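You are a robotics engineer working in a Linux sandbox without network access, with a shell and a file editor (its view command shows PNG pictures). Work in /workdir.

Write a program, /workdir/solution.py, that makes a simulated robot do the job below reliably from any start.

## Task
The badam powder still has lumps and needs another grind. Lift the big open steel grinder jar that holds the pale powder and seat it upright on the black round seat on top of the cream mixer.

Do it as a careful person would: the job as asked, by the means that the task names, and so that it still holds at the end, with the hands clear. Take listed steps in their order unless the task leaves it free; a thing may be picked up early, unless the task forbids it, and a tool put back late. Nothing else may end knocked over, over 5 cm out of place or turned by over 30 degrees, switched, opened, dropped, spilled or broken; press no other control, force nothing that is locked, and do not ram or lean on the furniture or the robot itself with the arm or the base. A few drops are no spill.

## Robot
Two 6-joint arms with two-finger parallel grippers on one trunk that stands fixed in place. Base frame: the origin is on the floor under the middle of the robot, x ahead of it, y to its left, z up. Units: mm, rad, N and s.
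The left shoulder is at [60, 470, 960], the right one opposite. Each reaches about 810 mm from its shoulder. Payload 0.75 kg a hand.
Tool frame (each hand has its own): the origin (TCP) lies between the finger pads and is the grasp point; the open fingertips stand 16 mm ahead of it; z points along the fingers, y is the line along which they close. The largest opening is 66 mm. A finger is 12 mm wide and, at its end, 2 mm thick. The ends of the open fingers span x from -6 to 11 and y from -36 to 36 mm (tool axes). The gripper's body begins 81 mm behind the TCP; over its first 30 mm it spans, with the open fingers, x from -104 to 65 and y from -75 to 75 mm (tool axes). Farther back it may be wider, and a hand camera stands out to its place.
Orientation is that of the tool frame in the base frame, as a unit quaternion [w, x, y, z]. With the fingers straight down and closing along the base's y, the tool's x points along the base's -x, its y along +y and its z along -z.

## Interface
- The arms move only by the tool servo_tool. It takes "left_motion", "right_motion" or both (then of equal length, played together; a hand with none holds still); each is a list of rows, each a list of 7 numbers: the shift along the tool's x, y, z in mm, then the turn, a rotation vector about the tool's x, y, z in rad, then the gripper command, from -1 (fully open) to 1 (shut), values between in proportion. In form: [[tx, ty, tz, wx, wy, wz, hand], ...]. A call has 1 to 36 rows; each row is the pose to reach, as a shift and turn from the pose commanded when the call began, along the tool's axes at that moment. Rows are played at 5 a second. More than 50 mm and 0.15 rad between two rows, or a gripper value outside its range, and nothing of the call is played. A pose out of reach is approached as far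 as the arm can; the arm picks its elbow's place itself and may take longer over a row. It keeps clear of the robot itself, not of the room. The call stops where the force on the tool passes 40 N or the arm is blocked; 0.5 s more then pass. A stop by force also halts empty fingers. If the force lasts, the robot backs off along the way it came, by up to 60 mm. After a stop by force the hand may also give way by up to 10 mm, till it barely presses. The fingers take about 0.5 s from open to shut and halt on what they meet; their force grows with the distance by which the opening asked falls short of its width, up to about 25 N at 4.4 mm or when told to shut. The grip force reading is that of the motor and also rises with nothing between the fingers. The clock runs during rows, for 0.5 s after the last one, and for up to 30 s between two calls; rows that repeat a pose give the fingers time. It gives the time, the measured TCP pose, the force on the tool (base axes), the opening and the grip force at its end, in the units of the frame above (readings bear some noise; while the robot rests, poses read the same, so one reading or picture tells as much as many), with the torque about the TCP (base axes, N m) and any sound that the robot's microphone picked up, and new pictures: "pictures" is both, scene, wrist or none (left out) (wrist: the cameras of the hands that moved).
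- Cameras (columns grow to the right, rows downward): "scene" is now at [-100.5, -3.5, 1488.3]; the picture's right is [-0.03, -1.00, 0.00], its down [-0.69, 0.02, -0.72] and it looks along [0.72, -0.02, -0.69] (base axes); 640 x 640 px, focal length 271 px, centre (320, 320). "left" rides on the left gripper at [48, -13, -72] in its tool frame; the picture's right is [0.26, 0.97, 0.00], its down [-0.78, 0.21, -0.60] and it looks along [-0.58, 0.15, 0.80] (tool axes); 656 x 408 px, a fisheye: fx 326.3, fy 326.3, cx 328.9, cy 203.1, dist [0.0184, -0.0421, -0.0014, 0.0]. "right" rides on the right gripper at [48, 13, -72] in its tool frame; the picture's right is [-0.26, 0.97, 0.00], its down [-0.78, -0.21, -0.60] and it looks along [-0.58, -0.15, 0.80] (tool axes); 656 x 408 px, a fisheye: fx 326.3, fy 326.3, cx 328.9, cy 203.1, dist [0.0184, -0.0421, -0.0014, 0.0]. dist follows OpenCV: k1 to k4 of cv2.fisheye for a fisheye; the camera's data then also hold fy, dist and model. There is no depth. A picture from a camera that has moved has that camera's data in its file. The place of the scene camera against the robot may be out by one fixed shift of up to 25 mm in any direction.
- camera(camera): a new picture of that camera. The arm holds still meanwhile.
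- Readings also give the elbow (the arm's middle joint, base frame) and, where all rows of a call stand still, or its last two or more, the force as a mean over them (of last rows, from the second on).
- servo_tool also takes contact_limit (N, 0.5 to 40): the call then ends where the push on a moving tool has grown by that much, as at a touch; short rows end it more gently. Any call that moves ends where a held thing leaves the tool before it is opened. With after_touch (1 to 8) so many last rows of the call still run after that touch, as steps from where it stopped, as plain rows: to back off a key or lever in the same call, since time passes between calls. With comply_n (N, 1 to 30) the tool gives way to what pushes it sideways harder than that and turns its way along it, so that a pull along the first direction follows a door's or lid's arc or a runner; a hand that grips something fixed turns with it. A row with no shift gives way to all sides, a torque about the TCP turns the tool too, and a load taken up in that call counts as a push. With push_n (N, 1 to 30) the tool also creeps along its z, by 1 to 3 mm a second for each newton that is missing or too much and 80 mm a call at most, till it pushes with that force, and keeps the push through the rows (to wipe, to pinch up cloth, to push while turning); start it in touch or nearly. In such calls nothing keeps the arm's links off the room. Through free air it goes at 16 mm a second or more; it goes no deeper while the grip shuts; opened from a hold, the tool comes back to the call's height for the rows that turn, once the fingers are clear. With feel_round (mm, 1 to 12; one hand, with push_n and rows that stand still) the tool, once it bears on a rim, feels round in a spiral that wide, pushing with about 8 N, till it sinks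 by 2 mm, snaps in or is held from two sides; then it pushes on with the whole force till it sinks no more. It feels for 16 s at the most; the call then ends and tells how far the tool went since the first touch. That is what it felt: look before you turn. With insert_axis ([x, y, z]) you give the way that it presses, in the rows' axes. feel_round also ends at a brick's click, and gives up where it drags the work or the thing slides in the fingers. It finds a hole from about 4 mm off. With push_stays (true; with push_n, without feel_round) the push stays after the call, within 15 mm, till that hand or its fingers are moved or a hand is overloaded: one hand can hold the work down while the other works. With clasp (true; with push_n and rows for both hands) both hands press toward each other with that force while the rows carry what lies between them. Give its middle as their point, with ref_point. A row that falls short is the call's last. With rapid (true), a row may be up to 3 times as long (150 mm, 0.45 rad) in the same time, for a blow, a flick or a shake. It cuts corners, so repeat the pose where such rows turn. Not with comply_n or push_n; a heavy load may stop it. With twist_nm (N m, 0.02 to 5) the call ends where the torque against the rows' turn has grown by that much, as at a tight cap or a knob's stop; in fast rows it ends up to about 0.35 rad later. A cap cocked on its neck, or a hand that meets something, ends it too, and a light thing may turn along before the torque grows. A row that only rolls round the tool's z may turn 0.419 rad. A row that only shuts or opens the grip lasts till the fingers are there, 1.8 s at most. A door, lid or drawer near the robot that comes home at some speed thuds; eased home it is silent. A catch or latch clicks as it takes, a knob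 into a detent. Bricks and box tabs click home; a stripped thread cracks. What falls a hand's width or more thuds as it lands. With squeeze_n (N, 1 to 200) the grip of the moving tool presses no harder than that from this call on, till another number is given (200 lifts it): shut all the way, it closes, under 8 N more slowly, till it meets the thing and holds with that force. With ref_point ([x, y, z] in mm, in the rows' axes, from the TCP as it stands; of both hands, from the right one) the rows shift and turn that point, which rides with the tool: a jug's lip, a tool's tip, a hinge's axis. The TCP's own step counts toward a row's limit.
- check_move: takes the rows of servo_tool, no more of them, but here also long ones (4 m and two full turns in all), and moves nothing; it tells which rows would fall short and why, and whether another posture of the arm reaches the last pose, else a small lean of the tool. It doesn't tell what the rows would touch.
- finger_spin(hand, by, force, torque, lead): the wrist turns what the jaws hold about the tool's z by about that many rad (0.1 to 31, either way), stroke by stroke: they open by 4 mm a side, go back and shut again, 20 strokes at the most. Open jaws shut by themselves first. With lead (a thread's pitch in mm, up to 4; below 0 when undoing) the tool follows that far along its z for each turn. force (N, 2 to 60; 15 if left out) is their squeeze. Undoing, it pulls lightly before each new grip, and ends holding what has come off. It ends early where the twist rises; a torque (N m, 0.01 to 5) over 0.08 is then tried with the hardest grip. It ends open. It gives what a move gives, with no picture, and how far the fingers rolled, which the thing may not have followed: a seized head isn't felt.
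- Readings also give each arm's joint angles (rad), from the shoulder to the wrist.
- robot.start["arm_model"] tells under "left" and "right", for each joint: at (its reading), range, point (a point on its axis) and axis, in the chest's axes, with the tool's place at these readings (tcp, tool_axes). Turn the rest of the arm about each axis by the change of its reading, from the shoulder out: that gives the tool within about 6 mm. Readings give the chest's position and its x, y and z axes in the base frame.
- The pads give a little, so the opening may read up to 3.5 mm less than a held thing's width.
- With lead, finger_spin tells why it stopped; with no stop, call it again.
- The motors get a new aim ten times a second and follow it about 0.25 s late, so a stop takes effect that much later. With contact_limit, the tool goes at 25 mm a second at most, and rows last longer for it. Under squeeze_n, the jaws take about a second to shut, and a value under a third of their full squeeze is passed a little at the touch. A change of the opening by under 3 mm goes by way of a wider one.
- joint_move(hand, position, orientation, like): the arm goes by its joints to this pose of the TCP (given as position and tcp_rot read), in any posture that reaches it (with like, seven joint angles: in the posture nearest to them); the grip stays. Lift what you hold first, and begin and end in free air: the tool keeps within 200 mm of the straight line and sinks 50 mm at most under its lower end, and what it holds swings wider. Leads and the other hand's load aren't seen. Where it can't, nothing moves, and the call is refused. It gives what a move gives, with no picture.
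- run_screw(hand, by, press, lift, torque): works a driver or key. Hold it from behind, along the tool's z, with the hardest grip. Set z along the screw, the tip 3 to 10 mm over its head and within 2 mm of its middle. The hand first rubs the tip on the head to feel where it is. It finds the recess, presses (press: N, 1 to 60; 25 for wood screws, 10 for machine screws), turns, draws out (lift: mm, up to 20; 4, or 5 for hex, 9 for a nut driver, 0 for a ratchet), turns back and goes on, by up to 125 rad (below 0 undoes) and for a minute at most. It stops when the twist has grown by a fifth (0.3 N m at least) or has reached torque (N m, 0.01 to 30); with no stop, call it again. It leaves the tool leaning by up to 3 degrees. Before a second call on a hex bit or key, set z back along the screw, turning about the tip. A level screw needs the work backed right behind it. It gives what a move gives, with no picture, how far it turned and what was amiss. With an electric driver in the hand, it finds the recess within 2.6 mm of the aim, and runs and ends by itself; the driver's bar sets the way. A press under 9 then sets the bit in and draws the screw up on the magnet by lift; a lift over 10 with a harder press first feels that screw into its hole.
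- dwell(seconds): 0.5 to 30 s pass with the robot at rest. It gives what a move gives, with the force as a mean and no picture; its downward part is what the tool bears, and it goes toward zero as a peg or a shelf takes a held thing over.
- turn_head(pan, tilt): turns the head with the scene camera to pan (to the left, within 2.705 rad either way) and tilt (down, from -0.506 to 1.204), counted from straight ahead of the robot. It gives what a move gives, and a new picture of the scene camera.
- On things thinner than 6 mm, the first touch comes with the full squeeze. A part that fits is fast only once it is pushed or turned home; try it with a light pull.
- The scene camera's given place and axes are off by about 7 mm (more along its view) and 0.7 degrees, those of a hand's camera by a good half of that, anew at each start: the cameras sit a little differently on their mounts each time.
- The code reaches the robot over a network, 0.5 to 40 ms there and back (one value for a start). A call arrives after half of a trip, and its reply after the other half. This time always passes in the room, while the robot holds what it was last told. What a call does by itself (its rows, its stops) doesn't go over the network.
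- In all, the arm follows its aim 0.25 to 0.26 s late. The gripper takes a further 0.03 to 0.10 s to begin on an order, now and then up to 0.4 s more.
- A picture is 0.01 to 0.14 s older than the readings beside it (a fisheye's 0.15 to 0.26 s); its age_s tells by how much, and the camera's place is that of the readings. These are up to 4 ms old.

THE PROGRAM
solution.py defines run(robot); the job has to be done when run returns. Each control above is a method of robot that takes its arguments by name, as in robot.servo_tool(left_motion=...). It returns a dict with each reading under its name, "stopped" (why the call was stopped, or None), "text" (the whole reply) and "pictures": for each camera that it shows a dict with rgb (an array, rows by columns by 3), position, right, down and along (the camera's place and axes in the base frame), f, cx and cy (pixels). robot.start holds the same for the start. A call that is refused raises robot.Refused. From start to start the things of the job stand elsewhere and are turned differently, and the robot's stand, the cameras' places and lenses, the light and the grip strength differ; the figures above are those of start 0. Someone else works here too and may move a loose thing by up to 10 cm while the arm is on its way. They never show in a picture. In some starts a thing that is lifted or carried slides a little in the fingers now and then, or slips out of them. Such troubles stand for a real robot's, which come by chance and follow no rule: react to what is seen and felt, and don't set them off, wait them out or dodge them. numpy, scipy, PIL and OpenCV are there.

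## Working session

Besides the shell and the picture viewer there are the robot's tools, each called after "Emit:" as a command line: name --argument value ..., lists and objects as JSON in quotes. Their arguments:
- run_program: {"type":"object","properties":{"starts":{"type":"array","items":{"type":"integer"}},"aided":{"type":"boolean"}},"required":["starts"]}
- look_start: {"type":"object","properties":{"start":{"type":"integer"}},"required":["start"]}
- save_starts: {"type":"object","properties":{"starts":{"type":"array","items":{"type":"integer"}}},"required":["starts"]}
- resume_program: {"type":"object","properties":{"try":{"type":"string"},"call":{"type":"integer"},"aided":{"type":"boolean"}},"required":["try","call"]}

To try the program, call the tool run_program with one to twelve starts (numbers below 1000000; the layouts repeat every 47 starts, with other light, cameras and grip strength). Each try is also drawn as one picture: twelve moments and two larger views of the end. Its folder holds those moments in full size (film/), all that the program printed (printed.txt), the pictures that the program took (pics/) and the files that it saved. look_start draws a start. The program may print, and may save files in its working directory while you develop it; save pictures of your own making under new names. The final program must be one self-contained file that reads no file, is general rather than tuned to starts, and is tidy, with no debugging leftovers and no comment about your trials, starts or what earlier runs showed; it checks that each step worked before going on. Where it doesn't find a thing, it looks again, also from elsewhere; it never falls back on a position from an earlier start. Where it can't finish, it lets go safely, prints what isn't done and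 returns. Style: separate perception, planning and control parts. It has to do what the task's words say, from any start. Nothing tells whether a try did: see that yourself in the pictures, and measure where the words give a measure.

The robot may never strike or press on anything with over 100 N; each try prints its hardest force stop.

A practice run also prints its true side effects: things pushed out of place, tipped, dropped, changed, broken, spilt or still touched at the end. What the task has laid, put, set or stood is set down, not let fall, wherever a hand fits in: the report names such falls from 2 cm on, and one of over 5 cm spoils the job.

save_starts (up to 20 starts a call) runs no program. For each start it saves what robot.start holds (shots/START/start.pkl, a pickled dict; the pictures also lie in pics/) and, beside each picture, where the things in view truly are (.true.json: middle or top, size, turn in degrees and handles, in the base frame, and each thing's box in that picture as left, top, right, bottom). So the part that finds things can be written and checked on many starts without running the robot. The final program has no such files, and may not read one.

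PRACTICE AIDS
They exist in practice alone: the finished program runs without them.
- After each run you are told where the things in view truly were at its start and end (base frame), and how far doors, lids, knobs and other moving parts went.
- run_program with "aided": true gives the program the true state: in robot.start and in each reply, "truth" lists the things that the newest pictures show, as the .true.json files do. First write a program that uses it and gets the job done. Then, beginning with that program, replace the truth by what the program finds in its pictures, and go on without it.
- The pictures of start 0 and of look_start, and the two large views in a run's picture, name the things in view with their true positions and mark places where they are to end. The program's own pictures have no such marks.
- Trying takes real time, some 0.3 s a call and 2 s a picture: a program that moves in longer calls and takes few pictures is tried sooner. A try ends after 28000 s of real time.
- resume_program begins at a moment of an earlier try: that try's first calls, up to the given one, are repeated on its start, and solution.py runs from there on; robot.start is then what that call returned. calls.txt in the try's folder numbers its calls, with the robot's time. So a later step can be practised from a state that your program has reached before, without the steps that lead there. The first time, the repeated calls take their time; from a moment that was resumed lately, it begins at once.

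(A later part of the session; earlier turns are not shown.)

Emit:
run_program --starts '[94,96,99,100,102,104,105,106,107,110,111,112]' --aided true

```text
start 94: the program ran to its end; ended at 134 s after 65 calls; force stops 3, the hardest at 40 N; side effects: none; picture: runs/031_start94/film.png
truly, at the start (base frame, mm): big grinder jar middle [484.0, -57.0, 833.0], turned -60.0 degrees; mixer jar seat top [580.0, 220.0, 910.0], turned 90.0 degrees; mixer seat pin middle [512.0, 220.0, 910.0], slid to -0.0 (shut 0.0, open 3.0); mixer motor coupler middle [580.0, 220.0, 932.0], turned to -0.0 degrees (shut 0.0, open 360.0); mixer grinder middle [582.0, 220.0, 847.0], turned 90.0 degrees; flour sieve middle [415.0, -285.0, 784.0], turned 90.0 degrees
truly, at the end (base frame, mm): big grinder jar middle [595.0, 197.0, 983.0], turned -53.0 degrees; steel milk jug middle [416.0, -441.0, 828.0], turned -120.0 degrees; mixer seat pin middle [512.0, 220.0, 907.0], slid to 3.0 (shut 0.0, open 3.0); flour sieve middle [415.0, -285.0, 784.0], turned 90.0 degrees; mixer motor coupler middle [580.0, 220.0, 932.0], turned to 1.1 degrees (shut 0.0, open 360.0); spice pot lid middle [405.0, -610.0, 844.0], turned 90.0 degrees; big grinder jar lid pin middle [632.0, 145.0, 1053.0], slid to -0.0 (shut 0.0, open 3.0); mixer grinder plug middle [550.0, 608.0, 930.0], turned 0.0 degrees; mixer grinder cord middle [501.0, 468.0, 784.0]; spice pot middle [405.0, -610.0, 804.0], turned 90.0 degrees; mixer grinder middle [582.0, 220.0, 847.0], turned 90.0 degrees; storage jar lid middle [410.0, -720.0, 879.0], turned 95.0 degrees
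truly, parts that move: mixer seat pin slides from 0 (shut) to 3 (open) mm: -0 at the start, -0 to 3 on the way, 3 at the end; mixer motor coupler turns from 0 (shut) to 360 (open) degrees: -0 at the start, -7.1 to 1.1 on the way, 1.1 at the end; big grinder jar lid pin slides from 0 (shut) to 3 (open) mm: -0 at the start, -0 to -0 on the way, -0 at the end; socket switch turns from -9 (shut) to 9 (open) degrees: 9 at the start, 9 to 9 on the way, 9 at the end
The jar is seated on the mixer.

start 96: the program ran to its end; ended at 83 s after 37 calls; force stops 0; side effects: none; picture: runs/031_start96/film.png
truly, at the start (base frame, mm): big grinder jar middle [460.0, -5.0, 833.0], turned -112.0 degrees; mixer jar seat top [530.0, 270.0, 910.0], turned 90.0 degrees; mixer seat pin middle [462.0, 270.0, 910.0], slid to -0.0 (shut 0.0, open 3.0); mixer motor coupler middle [530.0, 270.0, 932.0], turned to -0.0 degrees (shut 0.0, open 360.0); mixer grinder middle [532.0, 270.0, 847.0], turned 90.0 degrees; spice pot lid middle [355.0, -560.0, 844.0], turned 90.0 degrees; storage jar lid middle [360.0, -670.0, 879.0], turned 95.0 degrees; steel milk jug middle [366.0, -391.0, 828.0], turned -120.0 degrees; mixer grinder plug middle [500.0, 658.0, 930.0], turned 0.0 degrees; mixer grinder cord middle [451.0, 518.0, 784.0]; spice pot middle [355.0, -560.0, 804.0], turned 90.0 degrees; storage jar middle [360.0, -670.0, 821.0], turned 95.0 degrees; socket switch middle [600.0, 660.0, 930.0], turned to 9.0 degrees (shut -9.0, open 9.0); cardamom bowl middle [475.0, -565.0, 774.0], turned 90.0 degrees; storage jar lid middle [365.0, -800.0, 879.0], turned 105.0 degrees; small grinder jar lid middle [730.0, 494.0, 884.0], turned 125.0 degrees
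truly, at the end (base frame, mm): big grinder jar middle [531.0, 245.0, 983.0], turned -89.0 degrees; steel milk jug middle [366.0, -391.0, 828.0], turned -120.0 degrees; spice pot lid middle [355.0, -560.0, 844.0], turned 90.0 degrees; flour sieve middle [365.0, -235.0, 784.0], turned 90.0 degrees; mixer grinder middle [532.0, 270.0, 847.0], turned 90.0 degrees; spice pot middle [355.0, -560.0, 804.0], turned 90.0 degrees; storage jar lid middle [360.0, -670.0, 879.0], turned 95.0 degrees; mixer grinder cord middle [451.0, 518.0, 784.0]; mixer grinder plug middle [500.0, 658.0, 930.0], turned 0.0 degrees; cardamom bowl middle [475.0, -565.0, 774.0], turned 90.0 degrees; storage jar middle [360.0, -670.0, 821.0], turned 95.0 degrees
truly, parts that move: mixer seat pin slides from 0 (shut) to 3 (open) mm: -0 at the start, -0 to -0 on the way, -0 at the end; mixer motor coupler turns from 0 (shut) to 360 (open) degrees: -0 at the start, -0 to -0 on the way, -0 at the end; socket switch turns from -9 (shut) to 9 (open) degrees: 9 at the start, 9 to 9 on the way, 9 at the end; dial turns from 0 (shut) to 355 (open) degrees: 0 at the start, 0 to 0 on the way, 0 at the end
The jar is seated on the mixer.

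start 99: the program ran to its end; ended at 90 s after 40 calls; force stops 0; side effects: none; picture: runs/031_start99/film.png
truly, at the start (base frame, mm): big grinder jar middle [512.0, 3.0, 833.0], turned -91.0 degrees; mixer jar seat top [530.0, 270.0, 910.0], turned 90.0 degrees; mixer seat pin middle [462.0, 270.0, 910.0], slid to -0.0 (shut 0.0, open 3.0); mixer motor coupler middle [530.0, 270.0, 932.0], turned to -0.0 degrees (shut 0.0, open 360.0); mixer grinder middle [532.0, 270.0, 847.0], turned 90.0 degrees; flour sieve middle [365.0, -235.0, 784.0], turned 90.0 degrees; mixer grinder cord middle [451.0, 518.0, 784.0]
truly, at the end (base frame, mm): big grinder jar middle [540.0, 247.0, 983.0], turned -68.0 degrees; steel milk jug middle [366.0, -391.0, 828.0], turned -120.0 degrees; spice pot lid middle [355.0, -560.0, 844.0], turned 90.0 degrees; flour sieve middle [365.0, -235.0, 784.0], turned 90.0 degrees; mixer grinder middle [532.0, 270.0, 847.0], turned 90.0 degrees; spice pot middle [355.0, -560.0, 804.0], turned 90.0 degrees; storage jar lid middle [360.0, -670.0, 879.0], turned 95.0 degrees; mixer grinder cord middle [451.0, 518.0, 784.0]; mixer grinder plug middle [500.0, 658.0, 930.0], turned 0.0 degrees; cardamom bowl middle [475.0, -565.0, 774.0], turned 90.0 degrees; storage jar middle [360.0, -670.0, 821.0], turned 95.0 degrees
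truly, parts that move: mixer seat pin slides from 0 (shut) to 3 (open) mm: -0 at the start, -0 to -0 on the way, -0 at the end; mixer motor coupler turns from 0 (shut) to 360 (open) degrees: -0 at the start, -0 to -0 on the way, 0 at the end; dial turns from 0 (shut) to 355 (open) degrees: 0 at the start, 0 to 0 on the way, 0 at the end; socket switch turns from -9 (shut) to 9 (open) degrees: 9 at the start, 9 to 9 on the way, 9 at the end
The jar is seated on the mixer.

start 100: the program ran to its end; ended at 82 s after 37 calls; force stops 0; side effects: none; picture: runs/031_start100/film.png
truly, at the start (base frame, mm): big grinder jar middle [496.0, 38.0, 833.0], turned 58.0 degrees; mixer jar seat top [580.0, 270.0, 910.0], turned 90.0 degrees; mixer seat pin middle [512.0, 270.0, 910.0], slid to -0.0 (shut 0.0, open 3.0); mixer motor coupler middle [580.0, 270.0, 932.0], turned to -0.0 degrees (shut 0.0, open 360.0); flour sieve middle [415.0, -235.0, 784.0], turned 90.0 degrees; mixer grinder middle [582.0, 270.0, 847.0], turned 90.0 degrees
truly, at the end (base frame, mm): big grinder jar middle [577.0, 298.0, 983.0], turned 100.0 degrees; mixer jar seat top [580.0, 270.0, 910.0], turned 90.0 degrees; big grinder jar lid pin middle [568.0, 361.0, 1053.0], slid to -0.0 (shut 0.0, open 3.0); steel milk jug middle [416.0, -391.0, 828.0], turned -120.0 degrees; spice pot lid middle [405.0, -560.0, 844.0], turned 90.0 degrees; flour sieve middle [415.0, -235.0, 784.0], turned 90.0 degrees; spice pot middle [405.0, -560.0, 804.0], turned 90.0 degrees; mixer grinder middle [582.0, 270.0, 847.0], turned 90.0 degrees; storage jar lid middle [410.0, -670.0, 879.0], turned 95.0 degrees; mixer grinder cord middle [501.0, 518.0, 784.0]; mixer grinder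 plug middle [550.0, 658.0, 930.0], turned 0.0 degrees
truly, parts that move: mixer seat pin slides from 0 (shut) to 3 (open) mm: -0 at the start, -0 to -0 on the way, -0 at the end; mixer motor coupler turns from 0 (shut) to 360 (open) degrees: -0 at the start, -0 to -0 on the way, -0 at the end; big grinder jar lid pin slides from 0 (shut) to 3 (open) mm: -0 at the start, -0 to -0 on the way, -0 at the end; dial turns from 0 (shut) to 355 (open) degrees: 0 at the start, 0 to 0 on the way, 0 at the end; socket switch turns from -9 (shut) to 9 (open) degrees: 9 at the start, 9 to 9 on the way, 9 at the end
The jar is seated on the mixer.

start 102: the program ran to its end; ended at 118 s after 51 calls; force stops 0; side effects: none; picture: runs/031_start102/film.png
truly, at the start (base frame, mm): big grinder jar middle [616.0, -100.0, 833.0], turned -136.0 degrees; mixer jar seat top [530.0, 270.0, 910.0], turned 90.0 degrees; storage jar lid middle [360.0, -670.0, 879.0], turned 95.0 degrees; mixer seat pin middle [462.0, 270.0, 910.0], slid to -0.0 (shut 0.0, open 3.0); storage jar lid middle [365.0, -800.0, 879.0], turned 105.0 degrees; mixer motor coupler middle [530.0, 270.0, 932.0], turned to -0.0 degrees (shut 0.0, open 360.0); spice pot lid middle [355.0, -560.0, 844.0], turned 90.0 degrees; storage jar middle [360.0, -670.0, 821.0], turned 95.0 degrees; storage jar middle [365.0, -800.0, 821.0], turned 105.0 degrees; spice pot middle [355.0, -560.0, 804.0], turned 90.0 degrees; mixer grinder middle [532.0, 270.0, 847.0], turned 90.0 degrees; pistachio bowl middle [510.0, -670.0, 777.0], turned 90.0 degrees; cardamom bowl middle [475.0, -565.0, 774.0], turned 90.0 degrees; husk bowl middle [515.0, -775.0, 774.0], turned 90.0 degrees; steel milk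 jug middle [366.0, -391.0, 828.0], turned -120.0 degrees; almond bowl middle [585.0, -570.0, 783.0], turned 90.0 degrees
truly, at the end (base frame, mm): big grinder jar middle [523.0, 244.0, 983.0], turned -106.0 degrees; mixer seat pin middle [462.0, 270.0, 907.0], slid to 3.0 (shut 0.0, open 3.0); big grinder jar lid pin middle [503.0, 184.0, 1053.0], slid to -0.0 (shut 0.0, open 3.0); steel milk jug middle [366.0, -391.0, 828.0], turned -120.0 degrees; mixer motor coupler middle [530.0, 270.0, 932.0], turned to 0.0 degrees (shut 0.0, open 360.0); spice pot lid middle [355.0, -560.0, 844.0], turned 90.0 degrees; flour sieve middle [365.0, -235.0, 784.0], turned 90.0 degrees; mixer grinder middle [532.0, 270.0, 847.0], turned 90.0 degrees; spice pot middle [355.0, -560.0, 804.0], turned 90.0 degrees; mixer grinder cord middle [451.0, 518.0, 784.0]; storage jar lid middle [360.0, -670.0, 879.0], turned 95.0 degrees; mixer grinder plug middle [500.0, 658.0, 930.0], turned 0.0 degrees; cardamom bowl middle [475.0, -565.0, 774.0], turned 90.0 degrees; storage jar middle [360.0, -670.0, 821.0], turned 95.0 degrees
truly, parts that move: mixer seat pin slides from 0 (shut) to 3 (open) mm: -0 at the start, -0 to 3 on the way, 3 at the end; mixer motor coupler turns from 0 (shut) to 360 (open) degrees: -0 at the start, -0 to -0 on the way, 0 at the end; big grinder jar lid pin slides from 0 (shut) to 3 (open) mm: -0 at the start, -0 to -0 on the way, -0 at the end; mixer speed dial turns from 0 (shut) to 120 (open) degrees: 0 at the start, 0 to 0 on the way, 0 at the end; dial turns from 0 (shut) to 355 (open) degrees: 0 at the start, 0 to 0 on the way, 0 at the end; socket switch turns from -9 (shut) to 9 (open) degrees: 9 at the start, 9 to 9 on the way, 9 at the end
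The jar is seated on the mixer.

start 104: the program ran to its end; ended at 87 s after 40 calls; force stops 0; side effects: none; picture: runs/031_start104/film.png
truly, at the start (base frame, mm): big grinder jar middle [499.0, 38.0, 833.0], turned -19.0 degrees; mixer jar seat top [580.0, 270.0, 910.0], turned 90.0 degrees; spice pot lid middle [405.0, -560.0, 844.0], turned 90.0 degrees; storage jar lid middle [410.0, -670.0, 879.0], turned 95.0 degrees; mixer motor coupler middle [580.0, 270.0, 932.0], turned to -0.0 degrees (shut 0.0, open 360.0); steel milk jug middle [416.0, -391.0, 828.0], turned -120.0 degrees; spice pot middle [405.0, -560.0, 804.0], turned 90.0 degrees; storage jar middle [410.0, -670.0, 821.0], turned 95.0 degrees; mixer grinder middle [582.0, 270.0, 847.0], turned 90.0 degrees; storage jar lid middle [415.0, -800.0, 879.0], turned 105.0 degrees
truly, at the end (base frame, mm): big grinder jar middle [605.0, 275.0, 983.0], turned 14.0 degrees; steel milk jug middle [416.0, -391.0, 828.0], turned -120.0 degrees; spice pot lid middle [405.0, -560.0, 844.0], turned 90.0 degrees; flour sieve middle [415.0, -235.0, 784.0], turned 90.0 degrees; spice pot middle [405.0, -560.0, 804.0], turned 90.0 degrees; mixer grinder middle [582.0, 270.0, 847.0], turned 90.0 degrees; storage jar lid middle [410.0, -670.0, 879.0], turned 95.0 degrees; mixer grinder cord middle [501.0, 518.0, 784.0]; mixer grinder plug middle [550.0, 658.0, 930.0], turned 0.0 degrees
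truly, parts that move: mixer motor coupler turns from 0 (shut) to 360 (open) degrees: -0 at the start, -0 to -0 on the way, 0 at the end; mixer seat pin slides from 0 (shut) to 3 (open) mm: -0 at the start, -0 to -0 on the way, -0 at the end; socket switch turns from -9 (shut) to 9 (open) degrees: 9 at the start, 9 to 9 on the way, 9 at the end; dial turns from 0 (shut) to 355 (open) degrees: 0 at the start, 0 to 0 on the way, 0 at the end
The jar is seated on the mixer.

start 105: the program ran to its end; ended at 163 s after 78 calls; force stops 0; side effects: none; picture: runs/031_start105/film.png
truly, at the start (base frame, mm): big grinder jar middle [443.0, -16.0, 833.0], turned -75.0 degrees; mixer jar seat top [530.0, 220.0, 910.0], turned 90.0 degrees; mixer seat pin middle [462.0, 220.0, 910.0], slid to -0.0 (shut 0.0, open 3.0); mixer motor coupler middle [530.0, 220.0, 932.0], turned to -0.0 degrees (shut 0.0, open 360.0); mixer grinder middle [532.0, 220.0, 847.0], turned 90.0 degrees; flour sieve middle [365.0, -285.0, 784.0], turned 90.0 degrees
truly, at the end (base frame, mm): big grinder jar middle [533.0, 192.0, 983.0], turned -81.0 degrees; mixer seat pin middle [462.0, 220.0, 907.0], slid to 3.0 (shut 0.0, open 3.0); steel milk jug middle [366.0, -441.0, 828.0], turned -120.0 degrees; mixer motor coupler middle [530.0, 220.0, 932.0], turned to 0.0 degrees (shut 0.0, open 360.0); big grinder jar lid pin middle [541.0, 129.0, 1053.0], slid to -0.0 (shut 0.0, open 3.0); flour sieve middle [365.0, -285.0, 784.0], turned 90.0 degrees; spice pot lid middle [355.0, -610.0, 844.0], turned 90.0 degrees; mixer grinder plug middle [500.0, 608.0, 930.0], turned 0.0 degrees; mixer grinder cord middle [451.0, 468.0, 784.0]; mixer grinder middle [532.0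, 220.0, 847.0], turned 90.0 degrees; spice pot middle [355.0, -610.0, 804.0], turned 90.0 degrees; storage jar lid middle [360.0, -720.0, 879.0], turned 95.0 degrees
truly, parts that move: mixer seat pin slides from 0 (shut) to 3 (open) mm: -0 at the start, -0 to 3 on the way, 3 at the end; mixer motor coupler turns from 0 (shut) to 360 (open) degrees: -0 at the start, -0 to -0 on the way, 0 at the end; socket switch turns from -9 (shut) to 9 (open) degrees: 9 at the start, 9 to 9 on the way, 9 at the end; big grinder jar lid pin slides from 0 (shut) to 3 (open) mm: -0 at the start, -0 to -0 on the way, -0 at the end; dial turns from 0 (shut) to 355 (open) degrees: 0 at the start, 0 to 0 on the way, 0 at the end
Starting over: the jar slid in the fingers.
The jar is seated on the mixer.

start 106: the program ran to its end; ended at 111 s after 50 calls; force stops 0; side effects: none; picture: runs/031_start106/film.png
truly, at the start (base frame, mm): big grinder jar middle [594.0, -1.0, 833.0], turned -27.0 degrees; mixer jar seat top [580.0, 220.0, 910.0], turned 90.0 degrees; mixer seat pin middle [512.0, 220.0, 910.0], slid to -0.0 (shut 0.0, open 3.0); mixer motor coupler middle [580.0, 220.0, 932.0], turned to -0.0 degrees (shut 0.0, open 360.0); flour sieve middle [415.0, -285.0, 784.0], turned 90.0 degrees; mixer grinder middle [582.0, 220.0, 847.0], turned 90.0 degrees
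truly, at the end (base frame, mm): big grinder jar middle [607.0, 220.0, 983.0], turned -5.0 degrees; steel milk jug middle [416.0, -441.0, 828.0], turned -120.0 degrees; flour sieve middle [415.0, -285.0, 784.0], turned 90.0 degrees; spice pot lid middle [405.0, -610.0, 844.0], turned 90.0 degrees; mixer grinder plug middle [550.0, 608.0, 930.0], turned 0.0 degrees; mixer grinder cord middle [501.0, 469.0, 784.0]; mixer grinder middle [582.0, 220.0, 847.0], turned 90.0 degrees; spice pot middle [405.0, -610.0, 804.0], turned 90.0 degrees
truly, parts that move: mixer seat pin slides from 0 (shut) to 3 (open) mm: -0 at the start, -0 to -0 on the way, -0 at the end; mixer motor coupler turns from 0 (shut) to 360 (open) degrees: -0 at the start, -3.4 to -0 on the way, -3.4 at the end; dial turns from 0 (shut) to 355 (open) degrees: 0 at the start, 0 to 0 on the way, 0 at the end; socket switch turns from -9 (shut) to 9 (open) degrees: 9 at the start, 9 to 9 on the way, 9 at the end
The jar is seated on the mixer.

start 107: the program ran to its end; ended at 204 s after 93 calls; force stops 0; side effects: none; picture: runs/031_start107/film.png
truly, at the start (base frame, mm): big grinder jar middle [608.0, -54.0, 833.0], turned -170.0 degrees; mixer jar seat top [580.0, 270.0, 910.0], turned 90.0 degrees; storage jar lid middle [410.0, -670.0, 879.0], turned 95.0 degrees; storage jar lid middle [415.0, -800.0, 879.0], turned 105.0 degrees; spice pot lid middle [405.0, -560.0, 844.0], turned 90.0 degrees; storage jar middle [410.0, -670.0, 821.0], turned 95.0 degrees; mixer seat pin middle [512.0, 270.0, 910.0], slid to -0.0 (shut 0.0, open 3.0); storage jar middle [415.0, -800.0, 821.0], turned 105.0 degrees; spice pot middle [405.0, -560.0, 804.0], turned 90.0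 degrees; mixer motor coupler middle [580.0, 270.0, 932.0], turned to -0.0 degrees (shut 0.0, open 360.0); cardamom bowl middle [525.0, -565.0, 774.0], turned 90.0 degrees; pistachio bowl middle [560.0, -670.0, 777.0], turned 90.0 degrees; steel milk jug middle [416.0, -391.0, 828.0], turned -120.0 degrees; husk bowl middle [565.0, -775.0, 774.0], turned 90.0 degrees; mixer grinder middle [582.0, 270.0, 847.0], turned 90.0 degrees; almond bowl middle [635.0, -570.0, 783.0], turned 90.0 degrees
truly, at the end (base frame, mm): big grinder jar middle [558.0, 257.0, 983.0], turned -153.0 degrees; big grinder jar lid pin middle [500.0, 230.0, 1053.0], slid to -0.0 (shut 0.0, open 3.0); mixer seat pin middle [512.0, 270.0, 907.0], slid to 3.0 (shut 0.0, open 3.0); steel milk jug middle [416.0, -391.0, 828.0], turned -120.0 degrees; mixer motor coupler middle [580.0, 270.0, 932.0], turned to 0.0 degrees (shut 0.0, open 360.0); spice pot lid middle [405.0, -560.0, 844.0], turned 90.0 degrees; flour sieve middle [415.0, -235.0, 784.0], turned 90.0 degrees; spice pot middle [405.0, -560.0, 804.0], turned 90.0 degrees; mixer grinder middle [582.0, 270.0, 847.0], turned 90.0 degrees; storage jar lid middle [410.0, -670.0, 879.0], turned 95.0 degrees; mixer grinder cord middle [501.0, 519.0, 784.0]; mixer grinder plug middle [550.0, 658.0, 930.0], turned 0.0 degrees
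truly, parts that move: mixer seat pin slides from 0 (shut) to 3 (open) mm: -0 at the start, -0 to 3 on the way, 3 at the end; mixer motor coupler turns from 0 (shut) to 360 (open) degrees: -0 at the start, -0 to -0 on the way, 0 at the end; big grinder jar lid pin slides from 0 (shut) to 3 (open) mm: -0 at the start, -0 to -0 on the way, -0 at the end; mixer speed dial turns from 0 (shut) to 120 (open) degrees: 0 at the start, 0 to 0 on the way, 0 at the end; socket switch turns from -9 (shut) to 9 (open) degrees: 9 at the start, 9 to 9 on the way, 9 at the end; dial turns from 0 (shut) to 355 (open) degrees: 0 at the start, 0 to 0 on the way, 0 at the end
Starting over: the jar slid in the fingers.
Starting over: the jar left the fingers.
The jar is seated on the mixer.

start 110: the program ran to its end; ended at 151 s after 71 calls; force stops 2, the hardest at 40 N; side effects: none; picture: runs/031_start110/film.png
truly, at the start (base frame, mm): big grinder jar middle [611.0, -29.0, 833.0], turned 73.0 degrees; mixer jar seat top [580.0, 270.0, 910.0], turned 90.0 degrees; mixer motor coupler middle [580.0, 270.0, 932.0], turned to -0.0 degrees (shut 0.0, open 360.0); flour sieve middle [415.0, -235.0, 784.0], turned 90.0 degrees; mixer grinder middle [582.0, 270.0, 847.0], turned 90.0 degrees
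truly, at the end (base frame, mm): big grinder jar middle [581.0, 297.0, 983.0], turned 90.0 degrees; big grinder jar lid pin middle [583.0, 361.0, 1053.0], slid to -0.0 (shut 0.0, open 3.0); steel milk jug middle [416.0, -391.0, 828.0], turned -120.0 degrees; spice pot lid middle [405.0, -560.0, 844.0], turned 90.0 degrees; flour sieve middle [415.0, -235.0, 784.0], turned 90.0 degrees; spice pot middle [405.0, -560.0, 804.0], turned 90.0 degrees; mixer grinder middle [582.0, 270.0, 847.0], turned 90.0 degrees; storage jar lid middle [410.0, -670.0, 879.0], turned 95.0 degrees; mixer grinder cord middle [501.0, 519.0, 784.0]; mixer grinder plug middle [550.0, 658.0, 930.0], turned 0.0 degrees
truly, parts that move: mixer motor coupler turns from 0 (shut) to 360 (open) degrees: -0 at the start, -0 to -0 on the way, 0 at the end; mixer seat pin slides from 0 (shut) to 3 (open) mm: -0 at the start, -0 to -0 on the way, -0 at the end; big grinder jar lid pin slides from 0 (shut) to 3 (open) mm: -0 at the start, -0 to -0 on the way, -0 at the end; dial turns from 0 (shut) to 355 (open) degrees: 0 at the start, 0 to 0 on the way, 0 at the end; socket switch turns from -9 (shut) to 9 (open) degrees: 9 at the start, 9 to 9 on the way, 9 at the end
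The jar is seated on the mixer.

start 111: the program ran to its end; ended at 84 s after 38 calls; force stops 0; side effects: none; picture: runs/031_start111/film.png
truly, at the start (base frame, mm): big grinder jar middle [508.0, -25.0, 833.0], turned 30.0 degrees; mixer jar seat top [530.0, 220.0, 910.0], turned 90.0 degrees; mixer seat pin middle [462.0, 220.0, 910.0], slid to -0.0 (shut 0.0, open 3.0); mixer motor coupler middle [530.0, 220.0, 932.0], turned to -0.0 degrees (shut 0.0, open 360.0); mixer grinder middle [532.0, 220.0, 847.0], turned 90.0 degrees; flour sieve middle [365.0, -285.0, 784.0], turned 90.0 degrees
truly, at the end (base frame, mm): big grinder jar middle [550.0, 240.0, 983.0], turned 45.0 degrees; mixer jar seat top [530.0, 220.0, 910.0], turned 90.0 degrees; steel milk jug middle [366.0, -441.0, 828.0], turned -120.0 degrees; big grinder jar lid pin middle [597.0, 283.0, 1053.0], slid to -0.0 (shut 0.0, open 3.0); flour sieve middle [365.0, -285.0, 784.0], turned 90.0 degrees; spice pot lid middle [355.0, -610.0, 844.0], turned 90.0 degrees; mixer grinder plug middle [500.0, 608.0, 930.0], turned 0.0 degrees; mixer grinder cord middle [451.0, 468.0, 784.0]; mixer grinder middle [532.0, 220.0, 847.0], turned 90.0 degrees; spice pot middle [355.0, -610.0, 804.0], turned 90.0 degrees; storage jar lid middle [360.0, -720.0, 879.0], turned 95.0 degrees
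truly, parts that move: mixer seat pin slides from 0 (shut) to 3 (open) mm: -0 at the start, -0 to -0 on the way, -0 at the end; mixer motor coupler turns from 0 (shut) to 360 (open) degrees: -0 at the start, -0 to -0 on the way, 0 at the end; socket switch turns from -9 (shut) to 9 (open) degrees: 9 at the start, 9 to 9 on the way, 9 at the end; big grinder jar lid pin slides from 0 (shut) to 3 (open) mm: -0 at the start, -0 to -0 on the way, -0 at the end; dial turns from 0 (shut) to 355 (open) degrees: 0 at the start, 0 to 0 on the way, 0 at the end
The jar is seated on the mixer.

start 112: the program ran to its end; ended at 119 s after 52 calls; force stops 0; side effects: none; picture: runs/031_start112/film.png
truly, at the start (base frame, mm): big grinder jar middle [617.0, -76.0, 833.0], turned -180.0 degrees; mixer jar seat top [580.0, 220.0, 910.0], turned 90.0 degrees; storage jar lid middle [410.0, -720.0, 879.0], turned 95.0 degrees; spice pot lid middle [405.0, -610.0, 844.0], turned 90.0 degrees; storage jar lid middle [415.0, -850.0, 879.0], turned 105.0 degrees; storage jar middle [410.0, -720.0, 821.0], turned 95.0 degrees; mixer seat pin middle [512.0, 220.0, 910.0], slid to -0.0 (shut 0.0, open 3.0); spice pot middle [405.0, -610.0, 804.0], turned 90.0 degrees; storage jar middle [415.0, -850.0, 821.0], turned 105.0 degrees; mixer motor coupler middle [580.0, 220.0, 932.0], turned to -0.0 degrees (shut 0.0, open 360.0); steel milk jug middle [416.0, -441.0, 828.0], turned -120.0 degrees; cardamom bowl middle [525.0, -615.0, 774.0], turned 90.0 degrees; pistachio bowl middle [560.0, -720.0, 777.0], turned 90.0 degrees; mixer grinder middle [582.0, 220.0, 847.0], turned 90.0 degrees; husk bowl middle [565.0, -825.0, 774.0], turned 90.0 degrees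; almond bowl middle [635.0, -620.0, 783.0], turned 90.0 degrees
truly, at the end (base frame, mm): big grinder jar middle [556.0, 210.0, 983.0], turned -156.0 degrees; big grinder jar lid pin middle [496.0, 186.0, 1053.0], slid to -0.0 (shut 0.0, open 3.0); steel milk jug middle [416.0, -441.0, 828.0], turned -120.0 degrees; flour sieve middle [415.0, -285.0, 784.0], turned 90.0 degrees; mixer motor coupler middle [580.0, 220.0, 932.0], turned to 0.0 degrees (shut 0.0, open 360.0); spice pot lid middle [405.0, -610.0, 844.0], turned 90.0 degrees; mixer grinder plug middle [550.0, 608.0, 930.0], turned 0.0 degrees; mixer grinder cord middle [501.0, 468.0, 784.0]; spice pot middle [405.0, -610.0, 804.0], turned 90.0 degrees; mixer grinder middle [582.0, 220.0, 847.0], turned 90.0 degrees; storage jar lid middle [410.0, -720.0, 879.0], turned 95.0 degrees
truly, parts that move: mixer seat pin slides from 0 (shut) to 3 (open) mm: -0 at the start, -0 to -0 on the way, -0 at the end; mixer motor coupler turns from 0 (shut) to 360 (open) degrees: -0 at the start, -0 to -0 on the way, 0 at the end; big grinder jar lid pin slides from 0 (shut) to 3 (open) mm: -0 at the start, -0 to -0 on the way, -0 at the end; mixer speed dial turns from 0 (shut) to 120 (open) degrees: 0 at the start, 0 to 0 on the way, 0 at the end; socket switch turns from -9 (shut) to 9 (open) degrees: 9 at the start, 9 to 9 on the way, 9 at the end; dial turns from 0 (shut) to 355 (open) degrees: 0 at the start, 0 to 0 on the way, 0 at the end
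The jar is seated on the mixer.
```

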